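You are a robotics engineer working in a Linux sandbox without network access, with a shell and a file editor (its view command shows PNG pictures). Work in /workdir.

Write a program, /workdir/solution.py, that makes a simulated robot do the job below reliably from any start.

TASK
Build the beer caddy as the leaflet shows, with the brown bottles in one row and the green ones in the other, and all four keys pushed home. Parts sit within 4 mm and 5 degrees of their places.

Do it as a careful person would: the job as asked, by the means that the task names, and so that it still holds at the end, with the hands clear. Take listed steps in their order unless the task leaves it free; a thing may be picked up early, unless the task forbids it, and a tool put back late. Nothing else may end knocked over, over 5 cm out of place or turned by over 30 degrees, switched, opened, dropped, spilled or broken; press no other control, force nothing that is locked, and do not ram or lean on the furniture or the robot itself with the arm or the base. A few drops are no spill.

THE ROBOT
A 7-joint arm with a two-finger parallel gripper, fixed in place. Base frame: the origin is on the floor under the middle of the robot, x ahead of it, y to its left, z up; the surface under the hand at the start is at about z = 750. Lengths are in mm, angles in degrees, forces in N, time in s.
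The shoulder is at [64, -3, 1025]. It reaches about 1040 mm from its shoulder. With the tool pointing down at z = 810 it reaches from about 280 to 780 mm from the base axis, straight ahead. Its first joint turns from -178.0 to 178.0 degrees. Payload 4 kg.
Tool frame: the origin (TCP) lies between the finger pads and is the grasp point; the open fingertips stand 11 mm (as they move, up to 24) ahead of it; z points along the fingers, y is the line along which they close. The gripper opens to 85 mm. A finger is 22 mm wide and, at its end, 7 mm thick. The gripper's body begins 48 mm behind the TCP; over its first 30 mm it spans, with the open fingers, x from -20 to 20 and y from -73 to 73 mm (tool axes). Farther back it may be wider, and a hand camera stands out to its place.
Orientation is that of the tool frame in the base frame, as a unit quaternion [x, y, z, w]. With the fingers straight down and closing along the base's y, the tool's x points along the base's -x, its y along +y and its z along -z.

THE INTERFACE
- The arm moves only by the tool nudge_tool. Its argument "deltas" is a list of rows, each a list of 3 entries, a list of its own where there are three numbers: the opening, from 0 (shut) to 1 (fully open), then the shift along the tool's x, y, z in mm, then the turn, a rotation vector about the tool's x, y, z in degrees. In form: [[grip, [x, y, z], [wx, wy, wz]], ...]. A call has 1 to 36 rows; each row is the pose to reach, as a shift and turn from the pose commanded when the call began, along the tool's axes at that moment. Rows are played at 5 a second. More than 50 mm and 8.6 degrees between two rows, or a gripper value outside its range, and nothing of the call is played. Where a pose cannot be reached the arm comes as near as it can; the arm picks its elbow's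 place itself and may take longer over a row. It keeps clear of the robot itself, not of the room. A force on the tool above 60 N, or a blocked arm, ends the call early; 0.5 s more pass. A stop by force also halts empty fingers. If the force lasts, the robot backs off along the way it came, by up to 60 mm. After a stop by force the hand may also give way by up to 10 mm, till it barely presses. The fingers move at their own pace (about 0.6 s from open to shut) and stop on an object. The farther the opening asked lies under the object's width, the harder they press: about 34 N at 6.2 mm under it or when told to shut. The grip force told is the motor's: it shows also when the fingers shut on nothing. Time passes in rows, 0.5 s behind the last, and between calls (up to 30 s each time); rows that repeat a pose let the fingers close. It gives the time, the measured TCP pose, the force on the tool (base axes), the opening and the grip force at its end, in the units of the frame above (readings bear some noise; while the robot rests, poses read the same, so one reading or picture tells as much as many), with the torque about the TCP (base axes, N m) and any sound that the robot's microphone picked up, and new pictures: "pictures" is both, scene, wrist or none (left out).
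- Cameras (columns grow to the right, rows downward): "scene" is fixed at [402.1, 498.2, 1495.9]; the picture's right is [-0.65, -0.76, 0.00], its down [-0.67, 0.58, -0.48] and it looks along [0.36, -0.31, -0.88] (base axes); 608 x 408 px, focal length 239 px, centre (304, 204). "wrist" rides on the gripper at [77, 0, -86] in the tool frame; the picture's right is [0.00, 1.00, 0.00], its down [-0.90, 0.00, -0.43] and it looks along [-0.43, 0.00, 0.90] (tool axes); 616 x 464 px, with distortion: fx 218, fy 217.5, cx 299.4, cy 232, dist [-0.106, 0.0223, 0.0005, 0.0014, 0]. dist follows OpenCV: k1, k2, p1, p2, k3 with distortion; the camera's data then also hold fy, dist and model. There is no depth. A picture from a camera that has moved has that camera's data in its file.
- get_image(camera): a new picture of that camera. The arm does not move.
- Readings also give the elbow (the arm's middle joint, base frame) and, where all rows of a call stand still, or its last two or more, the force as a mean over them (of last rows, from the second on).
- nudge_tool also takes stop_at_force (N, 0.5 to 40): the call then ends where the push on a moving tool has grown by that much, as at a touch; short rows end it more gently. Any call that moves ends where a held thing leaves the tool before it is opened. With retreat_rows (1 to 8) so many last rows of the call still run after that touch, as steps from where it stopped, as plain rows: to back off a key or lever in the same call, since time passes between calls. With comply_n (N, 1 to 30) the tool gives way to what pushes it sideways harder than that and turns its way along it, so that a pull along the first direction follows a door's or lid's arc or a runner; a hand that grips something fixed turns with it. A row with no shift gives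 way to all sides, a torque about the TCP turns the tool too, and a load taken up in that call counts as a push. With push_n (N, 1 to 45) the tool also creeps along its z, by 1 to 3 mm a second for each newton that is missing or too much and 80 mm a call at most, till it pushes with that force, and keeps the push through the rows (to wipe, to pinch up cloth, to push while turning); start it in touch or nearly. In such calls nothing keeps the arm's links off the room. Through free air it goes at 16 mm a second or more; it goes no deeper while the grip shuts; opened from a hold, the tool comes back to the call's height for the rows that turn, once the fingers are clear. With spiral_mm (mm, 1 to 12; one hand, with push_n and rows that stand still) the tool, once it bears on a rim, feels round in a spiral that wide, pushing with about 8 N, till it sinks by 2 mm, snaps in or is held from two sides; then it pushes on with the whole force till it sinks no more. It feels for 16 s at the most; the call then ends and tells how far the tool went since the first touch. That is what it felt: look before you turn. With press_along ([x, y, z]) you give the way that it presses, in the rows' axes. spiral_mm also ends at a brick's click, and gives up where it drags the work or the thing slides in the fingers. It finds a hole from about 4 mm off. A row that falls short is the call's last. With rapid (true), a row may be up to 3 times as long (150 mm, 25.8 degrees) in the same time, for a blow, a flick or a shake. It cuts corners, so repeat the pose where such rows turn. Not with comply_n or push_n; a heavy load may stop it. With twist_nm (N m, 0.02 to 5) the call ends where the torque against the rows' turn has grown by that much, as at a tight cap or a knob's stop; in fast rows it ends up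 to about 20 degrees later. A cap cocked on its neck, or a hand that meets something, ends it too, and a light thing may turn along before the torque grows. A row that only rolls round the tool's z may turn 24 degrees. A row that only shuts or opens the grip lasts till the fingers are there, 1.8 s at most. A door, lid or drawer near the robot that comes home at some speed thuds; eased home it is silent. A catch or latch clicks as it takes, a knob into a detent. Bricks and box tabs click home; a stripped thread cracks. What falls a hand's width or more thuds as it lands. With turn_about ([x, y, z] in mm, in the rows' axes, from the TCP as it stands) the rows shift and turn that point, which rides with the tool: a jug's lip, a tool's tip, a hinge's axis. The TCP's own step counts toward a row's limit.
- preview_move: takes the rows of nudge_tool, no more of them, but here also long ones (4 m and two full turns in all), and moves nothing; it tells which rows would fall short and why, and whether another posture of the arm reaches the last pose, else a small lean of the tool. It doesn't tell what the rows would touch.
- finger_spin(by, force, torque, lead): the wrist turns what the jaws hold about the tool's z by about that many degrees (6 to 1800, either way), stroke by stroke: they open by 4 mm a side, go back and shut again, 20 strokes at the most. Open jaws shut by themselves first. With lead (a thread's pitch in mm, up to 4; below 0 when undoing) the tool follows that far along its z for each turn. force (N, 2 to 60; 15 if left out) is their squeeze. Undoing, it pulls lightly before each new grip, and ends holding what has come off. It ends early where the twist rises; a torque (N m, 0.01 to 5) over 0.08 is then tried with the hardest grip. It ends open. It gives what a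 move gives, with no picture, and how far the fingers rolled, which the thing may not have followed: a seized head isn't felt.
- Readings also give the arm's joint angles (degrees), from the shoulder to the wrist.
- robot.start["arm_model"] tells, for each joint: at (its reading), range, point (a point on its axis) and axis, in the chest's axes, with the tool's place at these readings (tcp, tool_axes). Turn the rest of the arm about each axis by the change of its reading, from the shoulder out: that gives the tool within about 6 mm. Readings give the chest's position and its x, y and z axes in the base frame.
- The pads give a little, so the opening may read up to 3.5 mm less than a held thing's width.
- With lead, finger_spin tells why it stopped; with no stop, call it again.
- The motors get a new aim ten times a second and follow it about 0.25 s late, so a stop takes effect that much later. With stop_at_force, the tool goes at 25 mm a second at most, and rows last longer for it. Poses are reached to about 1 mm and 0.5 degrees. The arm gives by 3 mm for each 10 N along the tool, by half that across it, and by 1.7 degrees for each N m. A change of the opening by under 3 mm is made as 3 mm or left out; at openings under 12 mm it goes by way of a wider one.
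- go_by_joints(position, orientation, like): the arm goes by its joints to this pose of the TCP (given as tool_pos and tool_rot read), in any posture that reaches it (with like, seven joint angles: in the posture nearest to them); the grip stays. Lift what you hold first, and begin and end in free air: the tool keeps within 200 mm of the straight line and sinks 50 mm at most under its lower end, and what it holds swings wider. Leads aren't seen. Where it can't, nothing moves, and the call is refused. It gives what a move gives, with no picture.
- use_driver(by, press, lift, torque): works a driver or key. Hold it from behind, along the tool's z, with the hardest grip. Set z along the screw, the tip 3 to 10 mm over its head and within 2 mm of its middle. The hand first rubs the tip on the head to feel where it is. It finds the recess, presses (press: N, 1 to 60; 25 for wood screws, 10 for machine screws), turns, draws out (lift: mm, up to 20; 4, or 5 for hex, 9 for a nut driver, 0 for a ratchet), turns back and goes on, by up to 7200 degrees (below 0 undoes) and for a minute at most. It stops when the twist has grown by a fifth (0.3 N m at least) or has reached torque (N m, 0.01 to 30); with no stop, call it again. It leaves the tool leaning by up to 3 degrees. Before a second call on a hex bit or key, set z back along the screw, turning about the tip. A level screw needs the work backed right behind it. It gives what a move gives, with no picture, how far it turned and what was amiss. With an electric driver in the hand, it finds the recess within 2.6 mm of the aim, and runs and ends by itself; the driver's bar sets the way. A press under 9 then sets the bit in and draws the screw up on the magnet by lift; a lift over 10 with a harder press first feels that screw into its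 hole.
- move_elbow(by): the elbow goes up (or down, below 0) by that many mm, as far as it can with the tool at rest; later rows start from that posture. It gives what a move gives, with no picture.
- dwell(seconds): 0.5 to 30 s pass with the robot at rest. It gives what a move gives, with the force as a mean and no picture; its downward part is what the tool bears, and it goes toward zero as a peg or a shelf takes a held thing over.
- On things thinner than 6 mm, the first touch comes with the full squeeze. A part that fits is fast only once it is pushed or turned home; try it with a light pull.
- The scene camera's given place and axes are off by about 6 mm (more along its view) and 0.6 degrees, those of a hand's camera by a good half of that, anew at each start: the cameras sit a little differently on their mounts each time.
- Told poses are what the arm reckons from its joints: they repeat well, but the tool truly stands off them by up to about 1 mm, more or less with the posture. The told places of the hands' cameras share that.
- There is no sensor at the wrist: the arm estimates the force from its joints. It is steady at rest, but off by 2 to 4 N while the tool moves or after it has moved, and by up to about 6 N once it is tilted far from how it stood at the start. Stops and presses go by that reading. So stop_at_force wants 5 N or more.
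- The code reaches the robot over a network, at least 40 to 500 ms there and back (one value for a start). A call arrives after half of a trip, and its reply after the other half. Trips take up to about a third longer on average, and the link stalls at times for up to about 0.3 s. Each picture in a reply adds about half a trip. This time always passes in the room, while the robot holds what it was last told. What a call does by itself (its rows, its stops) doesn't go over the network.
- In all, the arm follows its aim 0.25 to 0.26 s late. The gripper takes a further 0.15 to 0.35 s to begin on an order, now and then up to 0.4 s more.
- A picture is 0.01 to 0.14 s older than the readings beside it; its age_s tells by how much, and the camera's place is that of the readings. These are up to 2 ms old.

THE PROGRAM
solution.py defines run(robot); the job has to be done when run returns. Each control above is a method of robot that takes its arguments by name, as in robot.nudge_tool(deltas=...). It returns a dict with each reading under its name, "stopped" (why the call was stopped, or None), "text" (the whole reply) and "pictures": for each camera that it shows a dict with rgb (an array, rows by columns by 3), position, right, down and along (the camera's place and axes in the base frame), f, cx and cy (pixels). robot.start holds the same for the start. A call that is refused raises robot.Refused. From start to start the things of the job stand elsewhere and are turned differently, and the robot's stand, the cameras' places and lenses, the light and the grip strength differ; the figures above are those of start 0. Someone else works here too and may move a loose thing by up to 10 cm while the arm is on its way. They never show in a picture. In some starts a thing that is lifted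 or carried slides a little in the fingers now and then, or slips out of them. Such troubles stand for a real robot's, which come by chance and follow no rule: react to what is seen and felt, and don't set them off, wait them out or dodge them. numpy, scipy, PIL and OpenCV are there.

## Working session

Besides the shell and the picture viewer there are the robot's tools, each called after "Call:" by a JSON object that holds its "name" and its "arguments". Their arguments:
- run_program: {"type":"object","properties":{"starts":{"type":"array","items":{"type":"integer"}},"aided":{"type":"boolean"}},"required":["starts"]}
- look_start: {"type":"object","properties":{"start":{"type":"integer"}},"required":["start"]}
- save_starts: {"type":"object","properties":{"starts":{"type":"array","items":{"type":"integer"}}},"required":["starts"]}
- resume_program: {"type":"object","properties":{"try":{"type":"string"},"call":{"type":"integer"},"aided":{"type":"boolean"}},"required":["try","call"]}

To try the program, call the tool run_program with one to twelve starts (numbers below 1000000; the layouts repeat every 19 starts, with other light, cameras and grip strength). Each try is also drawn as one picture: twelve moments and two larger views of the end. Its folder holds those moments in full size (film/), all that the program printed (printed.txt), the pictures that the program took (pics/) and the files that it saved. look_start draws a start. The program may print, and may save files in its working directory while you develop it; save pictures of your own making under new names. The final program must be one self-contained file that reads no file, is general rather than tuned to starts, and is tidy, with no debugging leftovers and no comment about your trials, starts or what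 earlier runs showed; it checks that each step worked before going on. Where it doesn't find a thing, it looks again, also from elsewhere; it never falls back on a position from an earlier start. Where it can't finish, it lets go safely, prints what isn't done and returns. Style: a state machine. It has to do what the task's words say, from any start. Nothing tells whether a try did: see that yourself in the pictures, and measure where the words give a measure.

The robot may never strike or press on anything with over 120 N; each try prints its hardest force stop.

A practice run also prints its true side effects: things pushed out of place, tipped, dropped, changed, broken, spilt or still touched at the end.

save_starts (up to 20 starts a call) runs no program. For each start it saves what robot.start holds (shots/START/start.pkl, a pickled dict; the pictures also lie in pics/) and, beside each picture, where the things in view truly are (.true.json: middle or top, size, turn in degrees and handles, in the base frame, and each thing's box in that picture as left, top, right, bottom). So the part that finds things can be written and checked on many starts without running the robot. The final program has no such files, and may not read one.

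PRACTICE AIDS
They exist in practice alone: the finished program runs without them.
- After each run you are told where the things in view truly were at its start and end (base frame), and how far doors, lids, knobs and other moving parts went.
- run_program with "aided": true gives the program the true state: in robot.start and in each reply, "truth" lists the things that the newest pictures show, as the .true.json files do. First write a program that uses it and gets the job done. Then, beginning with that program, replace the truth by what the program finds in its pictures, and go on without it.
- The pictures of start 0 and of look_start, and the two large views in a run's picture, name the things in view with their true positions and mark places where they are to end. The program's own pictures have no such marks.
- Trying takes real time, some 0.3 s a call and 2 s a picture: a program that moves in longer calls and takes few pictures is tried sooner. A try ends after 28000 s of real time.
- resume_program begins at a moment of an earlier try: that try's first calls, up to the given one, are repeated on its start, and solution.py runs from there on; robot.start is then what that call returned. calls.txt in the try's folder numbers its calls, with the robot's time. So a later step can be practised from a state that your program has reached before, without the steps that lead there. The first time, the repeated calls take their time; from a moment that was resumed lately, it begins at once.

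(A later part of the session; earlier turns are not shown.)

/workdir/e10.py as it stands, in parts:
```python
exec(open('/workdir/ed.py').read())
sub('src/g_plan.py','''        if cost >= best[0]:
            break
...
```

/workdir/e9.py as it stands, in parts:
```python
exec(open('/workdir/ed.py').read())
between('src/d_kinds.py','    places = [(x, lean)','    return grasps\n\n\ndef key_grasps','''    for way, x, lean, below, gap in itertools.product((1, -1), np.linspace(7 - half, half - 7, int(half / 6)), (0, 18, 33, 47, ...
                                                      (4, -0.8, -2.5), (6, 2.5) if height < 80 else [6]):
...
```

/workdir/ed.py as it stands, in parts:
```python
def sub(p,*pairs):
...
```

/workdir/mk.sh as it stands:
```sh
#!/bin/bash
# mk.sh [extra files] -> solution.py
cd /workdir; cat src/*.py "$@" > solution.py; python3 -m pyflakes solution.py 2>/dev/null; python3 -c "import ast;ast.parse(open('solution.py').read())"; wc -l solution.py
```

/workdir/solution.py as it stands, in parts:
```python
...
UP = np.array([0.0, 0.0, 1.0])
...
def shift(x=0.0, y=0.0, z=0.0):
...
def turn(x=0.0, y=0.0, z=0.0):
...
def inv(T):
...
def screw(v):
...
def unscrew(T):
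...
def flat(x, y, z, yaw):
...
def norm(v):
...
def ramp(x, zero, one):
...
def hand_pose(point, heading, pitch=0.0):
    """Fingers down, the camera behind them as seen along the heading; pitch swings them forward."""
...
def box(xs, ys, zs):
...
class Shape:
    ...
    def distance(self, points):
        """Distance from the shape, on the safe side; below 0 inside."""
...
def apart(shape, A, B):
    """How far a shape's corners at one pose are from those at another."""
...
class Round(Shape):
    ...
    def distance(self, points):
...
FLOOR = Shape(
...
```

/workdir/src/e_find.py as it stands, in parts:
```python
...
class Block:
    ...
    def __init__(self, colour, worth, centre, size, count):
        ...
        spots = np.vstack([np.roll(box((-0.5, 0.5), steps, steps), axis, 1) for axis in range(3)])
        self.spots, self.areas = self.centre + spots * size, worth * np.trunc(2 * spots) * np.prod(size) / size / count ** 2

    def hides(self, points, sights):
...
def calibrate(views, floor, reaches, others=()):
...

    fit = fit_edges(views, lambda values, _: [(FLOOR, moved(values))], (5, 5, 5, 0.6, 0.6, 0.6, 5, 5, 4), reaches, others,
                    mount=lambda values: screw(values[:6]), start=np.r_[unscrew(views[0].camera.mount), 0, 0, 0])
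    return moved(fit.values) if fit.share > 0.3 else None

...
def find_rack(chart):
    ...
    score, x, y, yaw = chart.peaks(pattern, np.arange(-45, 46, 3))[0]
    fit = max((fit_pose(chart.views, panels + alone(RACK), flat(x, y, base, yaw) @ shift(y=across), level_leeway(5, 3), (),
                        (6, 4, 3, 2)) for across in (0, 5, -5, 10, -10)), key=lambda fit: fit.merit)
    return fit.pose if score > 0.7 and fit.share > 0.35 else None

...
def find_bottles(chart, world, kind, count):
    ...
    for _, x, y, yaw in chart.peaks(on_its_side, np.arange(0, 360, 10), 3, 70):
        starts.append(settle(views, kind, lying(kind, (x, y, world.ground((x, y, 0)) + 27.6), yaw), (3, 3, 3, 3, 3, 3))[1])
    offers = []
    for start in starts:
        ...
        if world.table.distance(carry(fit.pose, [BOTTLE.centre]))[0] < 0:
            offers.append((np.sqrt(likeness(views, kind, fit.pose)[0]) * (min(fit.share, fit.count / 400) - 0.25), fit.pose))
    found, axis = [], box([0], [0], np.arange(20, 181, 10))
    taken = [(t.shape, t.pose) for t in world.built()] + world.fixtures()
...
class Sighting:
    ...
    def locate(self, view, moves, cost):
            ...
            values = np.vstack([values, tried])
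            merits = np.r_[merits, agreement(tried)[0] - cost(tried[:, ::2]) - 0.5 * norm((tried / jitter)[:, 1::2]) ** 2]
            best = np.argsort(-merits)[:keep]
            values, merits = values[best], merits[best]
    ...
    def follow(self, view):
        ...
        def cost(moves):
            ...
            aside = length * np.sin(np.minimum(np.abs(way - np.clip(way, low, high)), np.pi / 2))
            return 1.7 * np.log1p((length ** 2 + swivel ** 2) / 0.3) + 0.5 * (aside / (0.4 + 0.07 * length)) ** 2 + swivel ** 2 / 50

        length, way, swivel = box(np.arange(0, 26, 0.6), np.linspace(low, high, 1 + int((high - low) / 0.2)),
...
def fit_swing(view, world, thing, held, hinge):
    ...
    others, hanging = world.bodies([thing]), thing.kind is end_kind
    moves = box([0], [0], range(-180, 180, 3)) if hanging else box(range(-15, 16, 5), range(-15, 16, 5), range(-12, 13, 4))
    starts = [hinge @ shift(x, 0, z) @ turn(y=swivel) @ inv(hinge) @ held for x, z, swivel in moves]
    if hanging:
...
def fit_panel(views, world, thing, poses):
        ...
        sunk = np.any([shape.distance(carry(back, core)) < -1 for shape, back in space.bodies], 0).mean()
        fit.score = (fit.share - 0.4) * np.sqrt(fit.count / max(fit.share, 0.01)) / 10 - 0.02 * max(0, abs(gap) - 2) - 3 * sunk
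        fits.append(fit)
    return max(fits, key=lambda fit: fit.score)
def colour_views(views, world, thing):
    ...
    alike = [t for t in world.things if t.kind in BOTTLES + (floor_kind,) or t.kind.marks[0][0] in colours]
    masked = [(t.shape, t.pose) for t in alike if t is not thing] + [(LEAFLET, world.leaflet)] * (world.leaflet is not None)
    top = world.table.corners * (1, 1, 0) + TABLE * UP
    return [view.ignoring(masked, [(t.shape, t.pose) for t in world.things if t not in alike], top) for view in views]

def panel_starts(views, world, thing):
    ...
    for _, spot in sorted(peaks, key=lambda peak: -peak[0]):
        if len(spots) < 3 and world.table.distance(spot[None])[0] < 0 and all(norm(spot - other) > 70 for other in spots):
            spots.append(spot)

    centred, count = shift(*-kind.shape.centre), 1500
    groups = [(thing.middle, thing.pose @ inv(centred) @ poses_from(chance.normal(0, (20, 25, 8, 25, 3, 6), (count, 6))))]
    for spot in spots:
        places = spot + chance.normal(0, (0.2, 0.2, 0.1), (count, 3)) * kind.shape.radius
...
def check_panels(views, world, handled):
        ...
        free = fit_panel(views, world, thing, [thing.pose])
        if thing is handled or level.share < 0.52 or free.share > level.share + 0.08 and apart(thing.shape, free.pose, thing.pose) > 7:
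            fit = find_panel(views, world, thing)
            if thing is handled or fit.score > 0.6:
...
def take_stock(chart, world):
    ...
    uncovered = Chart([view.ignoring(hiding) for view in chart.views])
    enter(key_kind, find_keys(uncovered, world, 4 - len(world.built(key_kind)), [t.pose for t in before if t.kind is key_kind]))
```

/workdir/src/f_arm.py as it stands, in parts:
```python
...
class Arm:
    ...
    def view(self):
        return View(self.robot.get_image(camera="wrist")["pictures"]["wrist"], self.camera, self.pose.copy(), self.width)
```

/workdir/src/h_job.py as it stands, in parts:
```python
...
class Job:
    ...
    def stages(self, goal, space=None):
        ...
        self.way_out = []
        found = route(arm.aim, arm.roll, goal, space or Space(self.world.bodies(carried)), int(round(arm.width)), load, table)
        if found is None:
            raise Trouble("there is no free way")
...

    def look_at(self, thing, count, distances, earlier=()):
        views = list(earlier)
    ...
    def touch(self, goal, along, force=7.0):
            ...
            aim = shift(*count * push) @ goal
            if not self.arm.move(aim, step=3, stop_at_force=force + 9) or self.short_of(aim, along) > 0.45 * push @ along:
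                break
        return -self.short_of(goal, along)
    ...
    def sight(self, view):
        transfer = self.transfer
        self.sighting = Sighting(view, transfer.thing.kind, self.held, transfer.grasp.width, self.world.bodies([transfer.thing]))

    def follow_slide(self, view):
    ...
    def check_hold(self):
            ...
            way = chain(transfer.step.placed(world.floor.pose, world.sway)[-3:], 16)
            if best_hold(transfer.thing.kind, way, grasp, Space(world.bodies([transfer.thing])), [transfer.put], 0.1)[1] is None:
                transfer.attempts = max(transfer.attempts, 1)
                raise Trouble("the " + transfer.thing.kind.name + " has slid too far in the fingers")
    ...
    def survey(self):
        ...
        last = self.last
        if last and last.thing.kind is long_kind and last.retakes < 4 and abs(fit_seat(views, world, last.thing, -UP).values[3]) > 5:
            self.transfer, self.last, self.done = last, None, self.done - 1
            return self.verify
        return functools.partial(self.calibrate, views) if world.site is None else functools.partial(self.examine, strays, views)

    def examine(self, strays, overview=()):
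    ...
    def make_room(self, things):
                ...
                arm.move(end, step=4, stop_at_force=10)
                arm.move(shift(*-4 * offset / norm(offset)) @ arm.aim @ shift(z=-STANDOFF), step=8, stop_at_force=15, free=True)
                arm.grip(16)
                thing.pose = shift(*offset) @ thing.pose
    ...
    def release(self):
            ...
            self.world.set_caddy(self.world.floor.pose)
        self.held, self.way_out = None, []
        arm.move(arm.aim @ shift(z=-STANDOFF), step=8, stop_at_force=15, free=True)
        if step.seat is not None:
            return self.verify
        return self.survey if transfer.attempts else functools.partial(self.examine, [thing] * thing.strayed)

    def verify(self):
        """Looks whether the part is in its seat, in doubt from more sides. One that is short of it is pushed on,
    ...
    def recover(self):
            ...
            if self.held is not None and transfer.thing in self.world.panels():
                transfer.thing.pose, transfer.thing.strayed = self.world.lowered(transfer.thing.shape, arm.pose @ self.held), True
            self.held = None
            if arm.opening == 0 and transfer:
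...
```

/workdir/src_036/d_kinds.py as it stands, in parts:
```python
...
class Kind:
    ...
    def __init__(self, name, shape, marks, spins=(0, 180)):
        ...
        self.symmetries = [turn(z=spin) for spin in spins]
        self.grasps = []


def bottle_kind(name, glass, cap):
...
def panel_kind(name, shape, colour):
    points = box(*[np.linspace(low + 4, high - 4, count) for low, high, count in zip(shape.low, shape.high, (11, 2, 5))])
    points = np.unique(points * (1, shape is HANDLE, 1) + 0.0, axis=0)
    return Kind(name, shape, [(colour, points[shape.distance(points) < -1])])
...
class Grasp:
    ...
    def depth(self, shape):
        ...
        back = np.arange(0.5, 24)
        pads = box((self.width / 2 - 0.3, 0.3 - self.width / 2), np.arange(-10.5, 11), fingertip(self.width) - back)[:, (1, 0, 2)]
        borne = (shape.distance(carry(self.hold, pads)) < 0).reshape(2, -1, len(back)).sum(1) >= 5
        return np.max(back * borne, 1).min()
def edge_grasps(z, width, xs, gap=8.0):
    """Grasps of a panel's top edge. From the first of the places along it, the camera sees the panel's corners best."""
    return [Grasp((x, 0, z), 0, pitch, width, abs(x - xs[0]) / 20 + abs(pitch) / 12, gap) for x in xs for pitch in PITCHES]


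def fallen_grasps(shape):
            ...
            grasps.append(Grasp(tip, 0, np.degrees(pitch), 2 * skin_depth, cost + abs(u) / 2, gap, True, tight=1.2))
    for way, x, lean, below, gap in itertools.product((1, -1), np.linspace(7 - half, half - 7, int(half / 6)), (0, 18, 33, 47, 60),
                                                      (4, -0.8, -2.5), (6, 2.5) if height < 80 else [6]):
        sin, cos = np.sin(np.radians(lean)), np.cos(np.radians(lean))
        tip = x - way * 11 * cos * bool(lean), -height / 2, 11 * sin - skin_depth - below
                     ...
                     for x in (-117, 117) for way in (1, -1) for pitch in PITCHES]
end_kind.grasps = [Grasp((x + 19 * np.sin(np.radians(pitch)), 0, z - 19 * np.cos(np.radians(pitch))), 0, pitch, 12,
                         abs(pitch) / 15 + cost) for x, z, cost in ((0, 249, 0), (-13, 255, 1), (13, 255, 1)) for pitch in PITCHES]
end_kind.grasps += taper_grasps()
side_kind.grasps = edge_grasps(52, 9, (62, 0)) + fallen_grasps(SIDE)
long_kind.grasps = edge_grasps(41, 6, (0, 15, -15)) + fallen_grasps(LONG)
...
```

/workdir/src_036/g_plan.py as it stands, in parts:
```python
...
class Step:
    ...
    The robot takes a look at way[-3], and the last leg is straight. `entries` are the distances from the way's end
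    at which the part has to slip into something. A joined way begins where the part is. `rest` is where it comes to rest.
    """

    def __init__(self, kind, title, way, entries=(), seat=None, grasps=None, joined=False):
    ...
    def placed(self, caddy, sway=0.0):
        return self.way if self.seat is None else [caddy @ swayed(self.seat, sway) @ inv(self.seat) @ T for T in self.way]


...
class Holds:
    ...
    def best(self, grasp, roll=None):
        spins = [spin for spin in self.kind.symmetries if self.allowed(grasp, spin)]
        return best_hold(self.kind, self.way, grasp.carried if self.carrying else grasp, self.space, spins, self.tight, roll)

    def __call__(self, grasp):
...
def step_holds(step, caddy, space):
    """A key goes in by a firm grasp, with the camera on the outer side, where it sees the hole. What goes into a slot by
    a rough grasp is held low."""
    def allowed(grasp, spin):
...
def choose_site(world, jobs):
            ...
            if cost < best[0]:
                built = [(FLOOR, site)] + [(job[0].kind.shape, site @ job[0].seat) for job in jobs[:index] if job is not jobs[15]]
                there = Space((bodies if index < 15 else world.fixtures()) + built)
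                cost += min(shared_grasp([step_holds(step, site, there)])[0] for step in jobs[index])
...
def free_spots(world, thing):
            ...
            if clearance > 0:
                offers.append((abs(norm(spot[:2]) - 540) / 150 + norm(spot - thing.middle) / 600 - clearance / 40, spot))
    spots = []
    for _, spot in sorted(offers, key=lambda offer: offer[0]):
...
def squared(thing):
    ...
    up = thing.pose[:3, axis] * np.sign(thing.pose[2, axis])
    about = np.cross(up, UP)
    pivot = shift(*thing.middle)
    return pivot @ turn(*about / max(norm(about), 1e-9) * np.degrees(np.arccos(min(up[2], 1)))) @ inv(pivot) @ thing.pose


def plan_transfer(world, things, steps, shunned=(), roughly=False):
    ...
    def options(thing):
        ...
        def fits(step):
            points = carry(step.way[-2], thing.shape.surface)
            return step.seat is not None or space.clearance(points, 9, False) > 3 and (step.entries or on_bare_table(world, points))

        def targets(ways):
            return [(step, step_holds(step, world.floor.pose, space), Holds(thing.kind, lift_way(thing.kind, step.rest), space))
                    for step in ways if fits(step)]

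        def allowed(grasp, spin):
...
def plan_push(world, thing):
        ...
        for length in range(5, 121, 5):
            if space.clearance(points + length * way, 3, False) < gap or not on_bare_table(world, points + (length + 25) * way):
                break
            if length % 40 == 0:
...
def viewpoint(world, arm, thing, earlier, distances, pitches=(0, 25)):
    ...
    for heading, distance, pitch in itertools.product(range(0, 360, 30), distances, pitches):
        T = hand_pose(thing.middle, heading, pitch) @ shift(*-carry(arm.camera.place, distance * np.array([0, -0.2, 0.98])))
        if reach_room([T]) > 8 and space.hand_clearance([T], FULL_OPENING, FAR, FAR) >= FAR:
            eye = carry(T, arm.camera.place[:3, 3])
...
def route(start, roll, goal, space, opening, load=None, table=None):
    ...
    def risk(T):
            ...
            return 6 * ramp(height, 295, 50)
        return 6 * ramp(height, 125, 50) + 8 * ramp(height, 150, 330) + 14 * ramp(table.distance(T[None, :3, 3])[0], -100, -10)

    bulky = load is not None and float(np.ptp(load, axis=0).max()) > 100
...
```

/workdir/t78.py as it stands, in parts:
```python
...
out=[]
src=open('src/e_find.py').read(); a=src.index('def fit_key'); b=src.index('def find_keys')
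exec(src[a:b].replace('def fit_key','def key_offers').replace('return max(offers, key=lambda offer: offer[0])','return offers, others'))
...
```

```bash
cd /workdir && cat > /tmp/e.py <<'E'
exec(open('/workdir/ed.py').read())
sub('src/d_kinds.py',
'''    points = box(*[np.linspace(low + 4, high - 4, count) for low, high, count in zip(shape.low, shape.high, (11, 2, 5))])
''','''    points = box(*map(np.linspace, shape.low + 4, shape.high - 4, (11, 2, 5)))
''',
'''        pads = box((self.width / 2 - 0.3, 0.3 - self.width / 2), np.arange(-10.5, 11), fingertip(self.width) - back)[:, (1, 0, 2)]
''','''        inside = self.width / 2 - 0.3
        pads = box((inside, -inside), np.arange(-10.5, 11), fingertip(self.width) - back)[:, (1, 0, 2)]
''',
'''abs(pitch) / 12, gap) for x in xs for pitch in PITCHES]''','''abs(pitch) / 12, gap)
            for x in xs for pitch in PITCHES]''',
'''    for way, x, lean, below, gap in itertools.product((1, -1), np.linspace(7 - half, half - 7, int(half / 6)), (0, 18, 33, 47, 60),
                                                      (4, -0.8, -2.5), (6, 2.5) if height < 80 else [6]):
''','''    xs, gaps = np.linspace(7 - half, half - 7, int(half / 6)), (6, 2.5) if height < 80 else [6]
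    for way, x, lean, below, gap in itertools.product((1, -1), xs, (0, 18, 33, 47, 60), (4, -0.8, -2.5), gaps):
''',
'''    grasps = []
    for (z, width), way, pitch, below in itertools.product(((222, 72), (240, 65)), (1, -1), (20, 0, -18, -36), (2, -1, -3)):
''','''    grasps, places = [], ((222, 72), (240, 65))
    for (z, width), way, pitch, below in itertools.product(places, (1, -1), (20, 0, -18, -36), (2, -1, -3)):
''',
'''end_kind.grasps = [Grasp((x + 19 * np.sin(np.radians(pitch)), 0, z - 19 * np.cos(np.radians(pitch))), 0, pitch, 12,
                         abs(pitch) / 15 + cost) for x, z, cost in ((0, 249, 0), (-13, 255, 1), (13, 255, 1)) for pitch in PITCHES]
''','''end_kind.grasps = [Grasp((x + 19 * np.sin(np.radians(pitch)), 0, z - 19 * np.cos(np.radians(pitch))), 0, pitch, 12,
                         abs(pitch) / 15 + cost)
                   for x, z, cost in ((0, 249, 0), (-13, 255, 1), (13, 255, 1)) for pitch in PITCHES]
''')
sub('src/e_find.py',
'''        self.spots, self.areas = self.centre + spots * size, worth * np.trunc(2 * spots) * np.prod(size) / size / count ** 2
''','''        self.spots = self.centre + spots * size
        self.areas = worth * np.trunc(2 * spots) * np.prod(size) / size / count ** 2
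''',
'''    fit = fit_edges(views, lambda values, _: [(FLOOR, moved(values))], (5, 5, 5, 0.6, 0.6, 0.6, 5, 5, 4), reaches, others,
                    mount=lambda values: screw(values[:6]), start=np.r_[unscrew(views[0].camera.mount), 0, 0, 0])
''','''    leeway, start = (5, 5, 5, 0.6, 0.6, 0.6, 5, 5, 4), np.r_[unscrew(views[0].camera.mount), 0, 0, 0]
    fit = fit_edges(views, lambda values, _: [(FLOOR, moved(values))], leeway, reaches, others,
                    mount=lambda values: screw(values[:6]), start=start)
''',
'''    fit = max((fit_pose(chart.views, panels + alone(RACK), flat(x, y, base, yaw) @ shift(y=across), level_leeway(5, 3), (),
                        (6, 4, 3, 2)) for across in (0, 5, -5, 10, -10)), key=lambda fit: fit.merit)
''','''    starts = [flat(x, y, base, yaw) @ shift(y=across) for across in (0, 5, -5, 10, -10)]
    fit = max((fit_pose(chart.views, panels + alone(RACK), T, level_leeway(5, 3), (), (6, 4, 3, 2)) for T in starts),
              key=lambda fit: fit.merit)
''',
'''        starts.append(settle(views, kind, lying(kind, (x, y, world.ground((x, y, 0)) + 27.6), yaw), (3, 3, 3, 3, 3, 3))[1])
''','''        starts.append(settle(views, kind, lying(kind, (x, y, world.ground((x, y, 0)) + 27.6), yaw), [3] * 6)[1])
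''',
'''            offers.append((np.sqrt(likeness(views, kind, fit.pose)[0]) * (min(fit.share, fit.count / 400) - 0.25), fit.pose))
''','''            by_edges = min(fit.share, fit.count / 400) - 0.25
            offers.append((np.sqrt(likeness(views, kind, fit.pose)[0]) * by_edges, fit.pose))
''',
'''            merits = np.r_[merits, agreement(tried)[0] - cost(tried[:, ::2]) - 0.5 * norm((tried / jitter)[:, 1::2]) ** 2]
''','''            play = 0.5 * norm((tried / jitter)[:, 1::2]) ** 2
            merits = np.r_[merits, agreement(tried)[0] - cost(tried[:, ::2]) - play]
''',
'''            return 1.7 * np.log1p((length ** 2 + swivel ** 2) / 0.3) + 0.5 * (aside / (0.4 + 0.07 * length)) ** 2 + swivel ** 2 / 50
''','''            return (1.7 * np.log1p((length ** 2 + swivel ** 2) / 0.3) + 0.5 * (aside / (0.4 + 0.07 * length)) ** 2
                    + swivel ** 2 / 50)
''',
'''    moves = box([0], [0], range(-180, 180, 3)) if hanging else box(range(-15, 16, 5), range(-15, 16, 5), range(-12, 13, 4))
''','''    steps = range(-15, 16, 5)
    moves = box([0], [0], range(-180, 180, 3)) if hanging else box(steps, steps, range(-12, 13, 4))
''',
'''        fit.score = (fit.share - 0.4) * np.sqrt(fit.count / max(fit.share, 0.01)) / 10 - 0.02 * max(0, abs(gap) - 2) - 3 * sunk
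''','''        by_edges = (fit.share - 0.4) * np.sqrt(fit.count / max(fit.share, 0.01)) / 10
        fit.score = by_edges - 0.02 * max(0, abs(gap) - 2) - 3 * sunk
''',
'''    masked = [(t.shape, t.pose) for t in alike if t is not thing] + [(LEAFLET, world.leaflet)] * (world.leaflet is not None)
''','''    masked = [(t.shape, t.pose) for t in alike if t is not thing]
    masked += [(LEAFLET, world.leaflet)] * (world.leaflet is not None)
''',
'''        if len(spots) < 3 and world.table.distance(spot[None])[0] < 0 and all(norm(spot - other) > 70 for other in spots):
''','''        fresh = all(norm(spot - other) > 70 for other in spots)
        if fresh and len(spots) < 3 and world.table.distance(spot[None])[0] < 0:
''',
'''    groups = [(thing.middle, thing.pose @ inv(centred) @ poses_from(chance.normal(0, (20, 25, 8, 25, 3, 6), (count, 6))))]
''','''    nearby = poses_from(chance.normal(0, (20, 25, 8, 25, 3, 6), (count, 6)))
    groups = [(thing.middle, thing.pose @ inv(centred) @ nearby)]
''',
'''        if thing is handled or level.share < 0.52 or free.share > level.share + 0.08 and apart(thing.shape, free.pose, thing.pose) > 7:
''','''        moved = free.share > level.share + 0.08 and apart(thing.shape, free.pose, thing.pose) > 7
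        if thing is handled or level.share < 0.52 or moved:
''',
'''    enter(key_kind, find_keys(uncovered, world, 4 - len(world.built(key_kind)), [t.pose for t in before if t.kind is key_kind]))
''','''    known = [t.pose for t in before if t.kind is key_kind]
    enter(key_kind, find_keys(uncovered, world, 4 - len(world.built(key_kind)), known))
''')
sub('src/f_arm.py','''        return View(self.robot.get_image(camera="wrist")["pictures"]["wrist"], self.camera, self.pose.copy(), self.width)
''','''        picture = self.robot.get_image(camera="wrist")["pictures"]["wrist"]
        return View(picture, self.camera, self.pose.copy(), self.width)
''')
sub('src/g_plan.py',
'''A joined way begins where the part is. `rest` is where it comes to rest.
''','''A joined way begins where the part is. `rest` is where it comes
    to rest.
''',
'''        return self.way if self.seat is None else [caddy @ swayed(self.seat, sway) @ inv(self.seat) @ T for T in self.way]
''','''        if self.seat is None:
            return self.way
        return [caddy @ swayed(self.seat, sway) @ inv(self.seat) @ T for T in self.way]
''',
'''        return best_hold(self.kind, self.way, grasp.carried if self.carrying else grasp, self.space, spins, self.tight, roll)
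''','''        grasp = grasp.carried if self.carrying else grasp
        return best_hold(self.kind, self.way, grasp, self.space, spins, self.tight, roll)
''',
'''What goes into a slot by
    a rough grasp is held low."""''','''What goes into
    a slot by a rough grasp is held low."""''',
'''                built = [(FLOOR, site)] + [(job[0].kind.shape, site @ job[0].seat) for job in jobs[:index] if job is not jobs[15]]
''','''                earlier = [job[0] for job in jobs[:index] if job is not jobs[15]]
                built = [(FLOOR, site)] + [(step.kind.shape, site @ step.seat) for step in earlier]
''',
'''                offers.append((abs(norm(spot[:2]) - 540) / 150 + norm(spot - thing.middle) / 600 - clearance / 40, spot))
''','''                cost = abs(norm(spot[:2]) - 540) / 150 + norm(spot - thing.middle) / 600 - clearance / 40
                offers.append((cost, spot))
''',
'''    about = np.cross(up, UP)
    pivot = shift(*thing.middle)
    return pivot @ turn(*about / max(norm(about), 1e-9) * np.degrees(np.arccos(min(up[2], 1)))) @ inv(pivot) @ thing.pose
''','''    about, angle = np.cross(up, UP), np.degrees(np.arccos(min(up[2], 1)))
    pivot = shift(*thing.middle)
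    return pivot @ turn(*about / max(norm(about), 1e-9) * angle) @ inv(pivot) @ thing.pose
''',
'''            points = carry(step.way[-2], thing.shape.surface)
            return step.seat is not None or space.clearance(points, 9, False) > 3 and (step.entries or on_bare_table(world, points))
''','''            if step.seat is not None:
                return True
            points = carry(step.way[-2], thing.shape.surface)
            return space.clearance(points, 9, False) > 3 and (step.entries or on_bare_table(world, points))
''',
'''            return [(step, step_holds(step, world.floor.pose, space), Holds(thing.kind, lift_way(thing.kind, step.rest), space))
                    for step in ways if fits(step)]
''','''            return [(step, step_holds(step, world.floor.pose, space),
                     Holds(thing.kind, lift_way(thing.kind, step.rest), space)) for step in ways if fits(step)]
''',
'''            if space.clearance(points + length * way, 3, False) < gap or not on_bare_table(world, points + (length + 25) * way):
''','''            there = points + length * way
            if space.clearance(there, 3, False) < gap or not on_bare_table(world, there + 25 * way):
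''',
'''        T = hand_pose(thing.middle, heading, pitch) @ shift(*-carry(arm.camera.place, distance * np.array([0, -0.2, 0.98])))
''','''        in_focus = carry(arm.camera.place, distance * np.array([0, -0.2, 0.98]))
        T = hand_pose(thing.middle, heading, pitch) @ shift(*-in_focus)
''',
'''        return 6 * ramp(height, 125, 50) + 8 * ramp(height, 150, 330) + 14 * ramp(table.distance(T[None, :3, 3])[0], -100, -10)
''','''        near_edge = ramp(table.distance(T[None, :3, 3])[0], -100, -10)
        return 6 * ramp(height, 125, 50) + 8 * ramp(height, 150, 330) + 14 * near_edge
''')
sub('src/h_job.py',
'''        found = route(arm.aim, arm.roll, goal, space or Space(self.world.bodies(carried)), int(round(arm.width)), load, table)
''','''        space = space or Space(self.world.bodies(carried))
        found = route(arm.aim, arm.roll, goal, space, int(round(arm.width)), load, table)
''',
'''            if not self.arm.move(aim, step=3, stop_at_force=force + 9) or self.short_of(aim, along) > 0.45 * push @ along:
''','''            stopped = not self.arm.move(aim, step=3, stop_at_force=force + 9)
            if stopped or self.short_of(aim, along) > 0.45 * push @ along:
''',
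'''        transfer = self.transfer
        self.sighting = Sighting(view, transfer.thing.kind, self.held, transfer.grasp.width, self.world.bodies([transfer.thing]))
''','''        thing, grasp = self.transfer.thing, self.transfer.grasp
        self.sighting = Sighting(view, thing.kind, self.held, grasp.width, self.world.bodies([thing]))
''',
'''            if best_hold(transfer.thing.kind, way, grasp, Space(world.bodies([transfer.thing])), [transfer.put], 0.1)[1] is None:
''','''            space = Space(world.bodies([transfer.thing]))
            if best_hold(transfer.thing.kind, way, grasp, space, [transfer.put], 0.1)[1] is None:
''',
'''        if last and last.thing.kind is long_kind and last.retakes < 4 and abs(fit_seat(views, world, last.thing, -UP).values[3]) > 5:
            self.transfer, self.last, self.done = last, None, self.done - 1
            return self.verify
        return functools.partial(self.calibrate, views) if world.site is None else functools.partial(self.examine, strays, views)
''','''        wobbly = last and last.thing.kind is long_kind and last.retakes < 4
        if wobbly and abs(fit_seat(views, world, last.thing, -UP).values[3]) > 5:
            self.transfer, self.last, self.done = last, None, self.done - 1
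            return self.verify
        if world.site is None:
            return functools.partial(self.calibrate, views)
        return functools.partial(self.examine, strays, views)
''',
'''                arm.move(shift(*-4 * offset / norm(offset)) @ arm.aim @ shift(z=-STANDOFF), step=8, stop_at_force=15, free=True)
''','''                self.back_off(shift(*-4 * offset / norm(offset)) @ arm.aim)
''',
'''        self.held, self.way_out = None, []
        arm.move(arm.aim @ shift(z=-STANDOFF), step=8, stop_at_force=15, free=True)
''','''        self.held, self.way_out = None, []
        self.back_off(arm.aim)
''',
'''        arm.move(arm.aim @ shift(z=-STANDOFF), step=8, stop_at_force=15, free=True)
        return self.rise''','''        self.back_off(arm.aim)
        return self.rise''',
'''    def look_at(self''','''    def back_off(self, pose):
        self.arm.move(pose @ shift(z=-STANDOFF), step=8, stop_at_force=15, free=True)

    def look_at(self''',
'''                transfer.thing.pose, transfer.thing.strayed = self.world.lowered(transfer.thing.shape, arm.pose @ self.held), True
''','''                transfer.thing.pose = self.world.lowered(transfer.thing.shape, arm.pose @ self.held)
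                transfer.thing.strayed = True
''')
E
python3 /tmp/e.py && python3 wrap.py w && ./mk.sh && python3 unused.py; awk 'length>120' solution.py | wc -l
cat > t80.py <<'E'
import glob,numpy as np
def load(d):
    g={}; exec(''.join(open(f).read() for f in sorted(glob.glob(d+'/*.py'))),g); return g
a,b=load('src_036'),load('src')
for n,v in a.items():
    if isinstance(v,a['Shape']): assert np.allclose(v.corners,b[n].corners),n
    if isinstance(v,a['Kind']):
        assert len(v.grasps)==len(b[n].grasps) and all(np.allclose(x.hold,y.hold) and x.cost==y.cost for x,y in zip(v.grasps,b[n].grasps)),n
        assert all(np.allclose(x[1],y[1]) for x,y in zip(v.marks,b[n].marks)),n
print('same')
E
python3 t80.py
```

```text
WRIST = Shape([box((-20, 20), (-22, 22), (-78, -49)),
               np.vstack([box((-20, 20), (-38, 38), (-78, -64)), circle(38, -104, 8)]),
        pair = [Grasp(tip, 180, lean, width, cost, gap, rough, rest),
                Grasp(tip, 0, -lean, width, cost + 0.2, gap, rough, rest)]
BEHIND_MIDDLE = [Grasp((-28 + pitch / 5, 0, z), 0, pitch, 22, cost + abs(pitch - 24) / 5, tight=tight)
                 for pitch in (0, 12, 18, 24, 30)
               ("white", TABLE + 220, 0.5, band(220, wide)),
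               ("white", TABLE + 120, 1.0, band(120, (-202, -190, 190, 202))),
        offers += [(score, np.array([x, y, z])) for score, x, y, _ in chart.peaks(pattern, count=8, apart=18)
                   if score > 0.35]
        shown = ~np.any([body.hides(carry(inv(T), view.eye), carry(inv(T) @ view.tool, self.points))
                         for body, T in others], 0)
        self.values, share = self.locate(view, moves,
                                         lambda moves: np.minimum(cost(moves - before[::2]), cost(moves) + 2))
    rolls = [middle @ turn(x=roll) @ inv(middle)
             for roll in ((0, 45, 90, 135) if thing.kind is handle_kind else (0, 180))]
            clearance = min(own.hand_clearance(chain(stroke[:2], 8), 0),
                            space.hand_clearance(chain(stroke, 8), 0, 9, 1))
            thing.pose = min((thing.pose @ spin for spin in thing.kind.symmetries),
                             key=lambda T: norm(unscrew(inv(before) @ T)[3:]))
2783 solution.py
const _
top run
local edges {'eye'}
local __init__ {'grasp', 'spin'}
0
same
```

```bash
cd /workdir && cp -r src src_037 && ./mk.sh && grep -n "truth\|open(\|pickle\|dev only" solution.py
```

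```text
2783 solution.py
```

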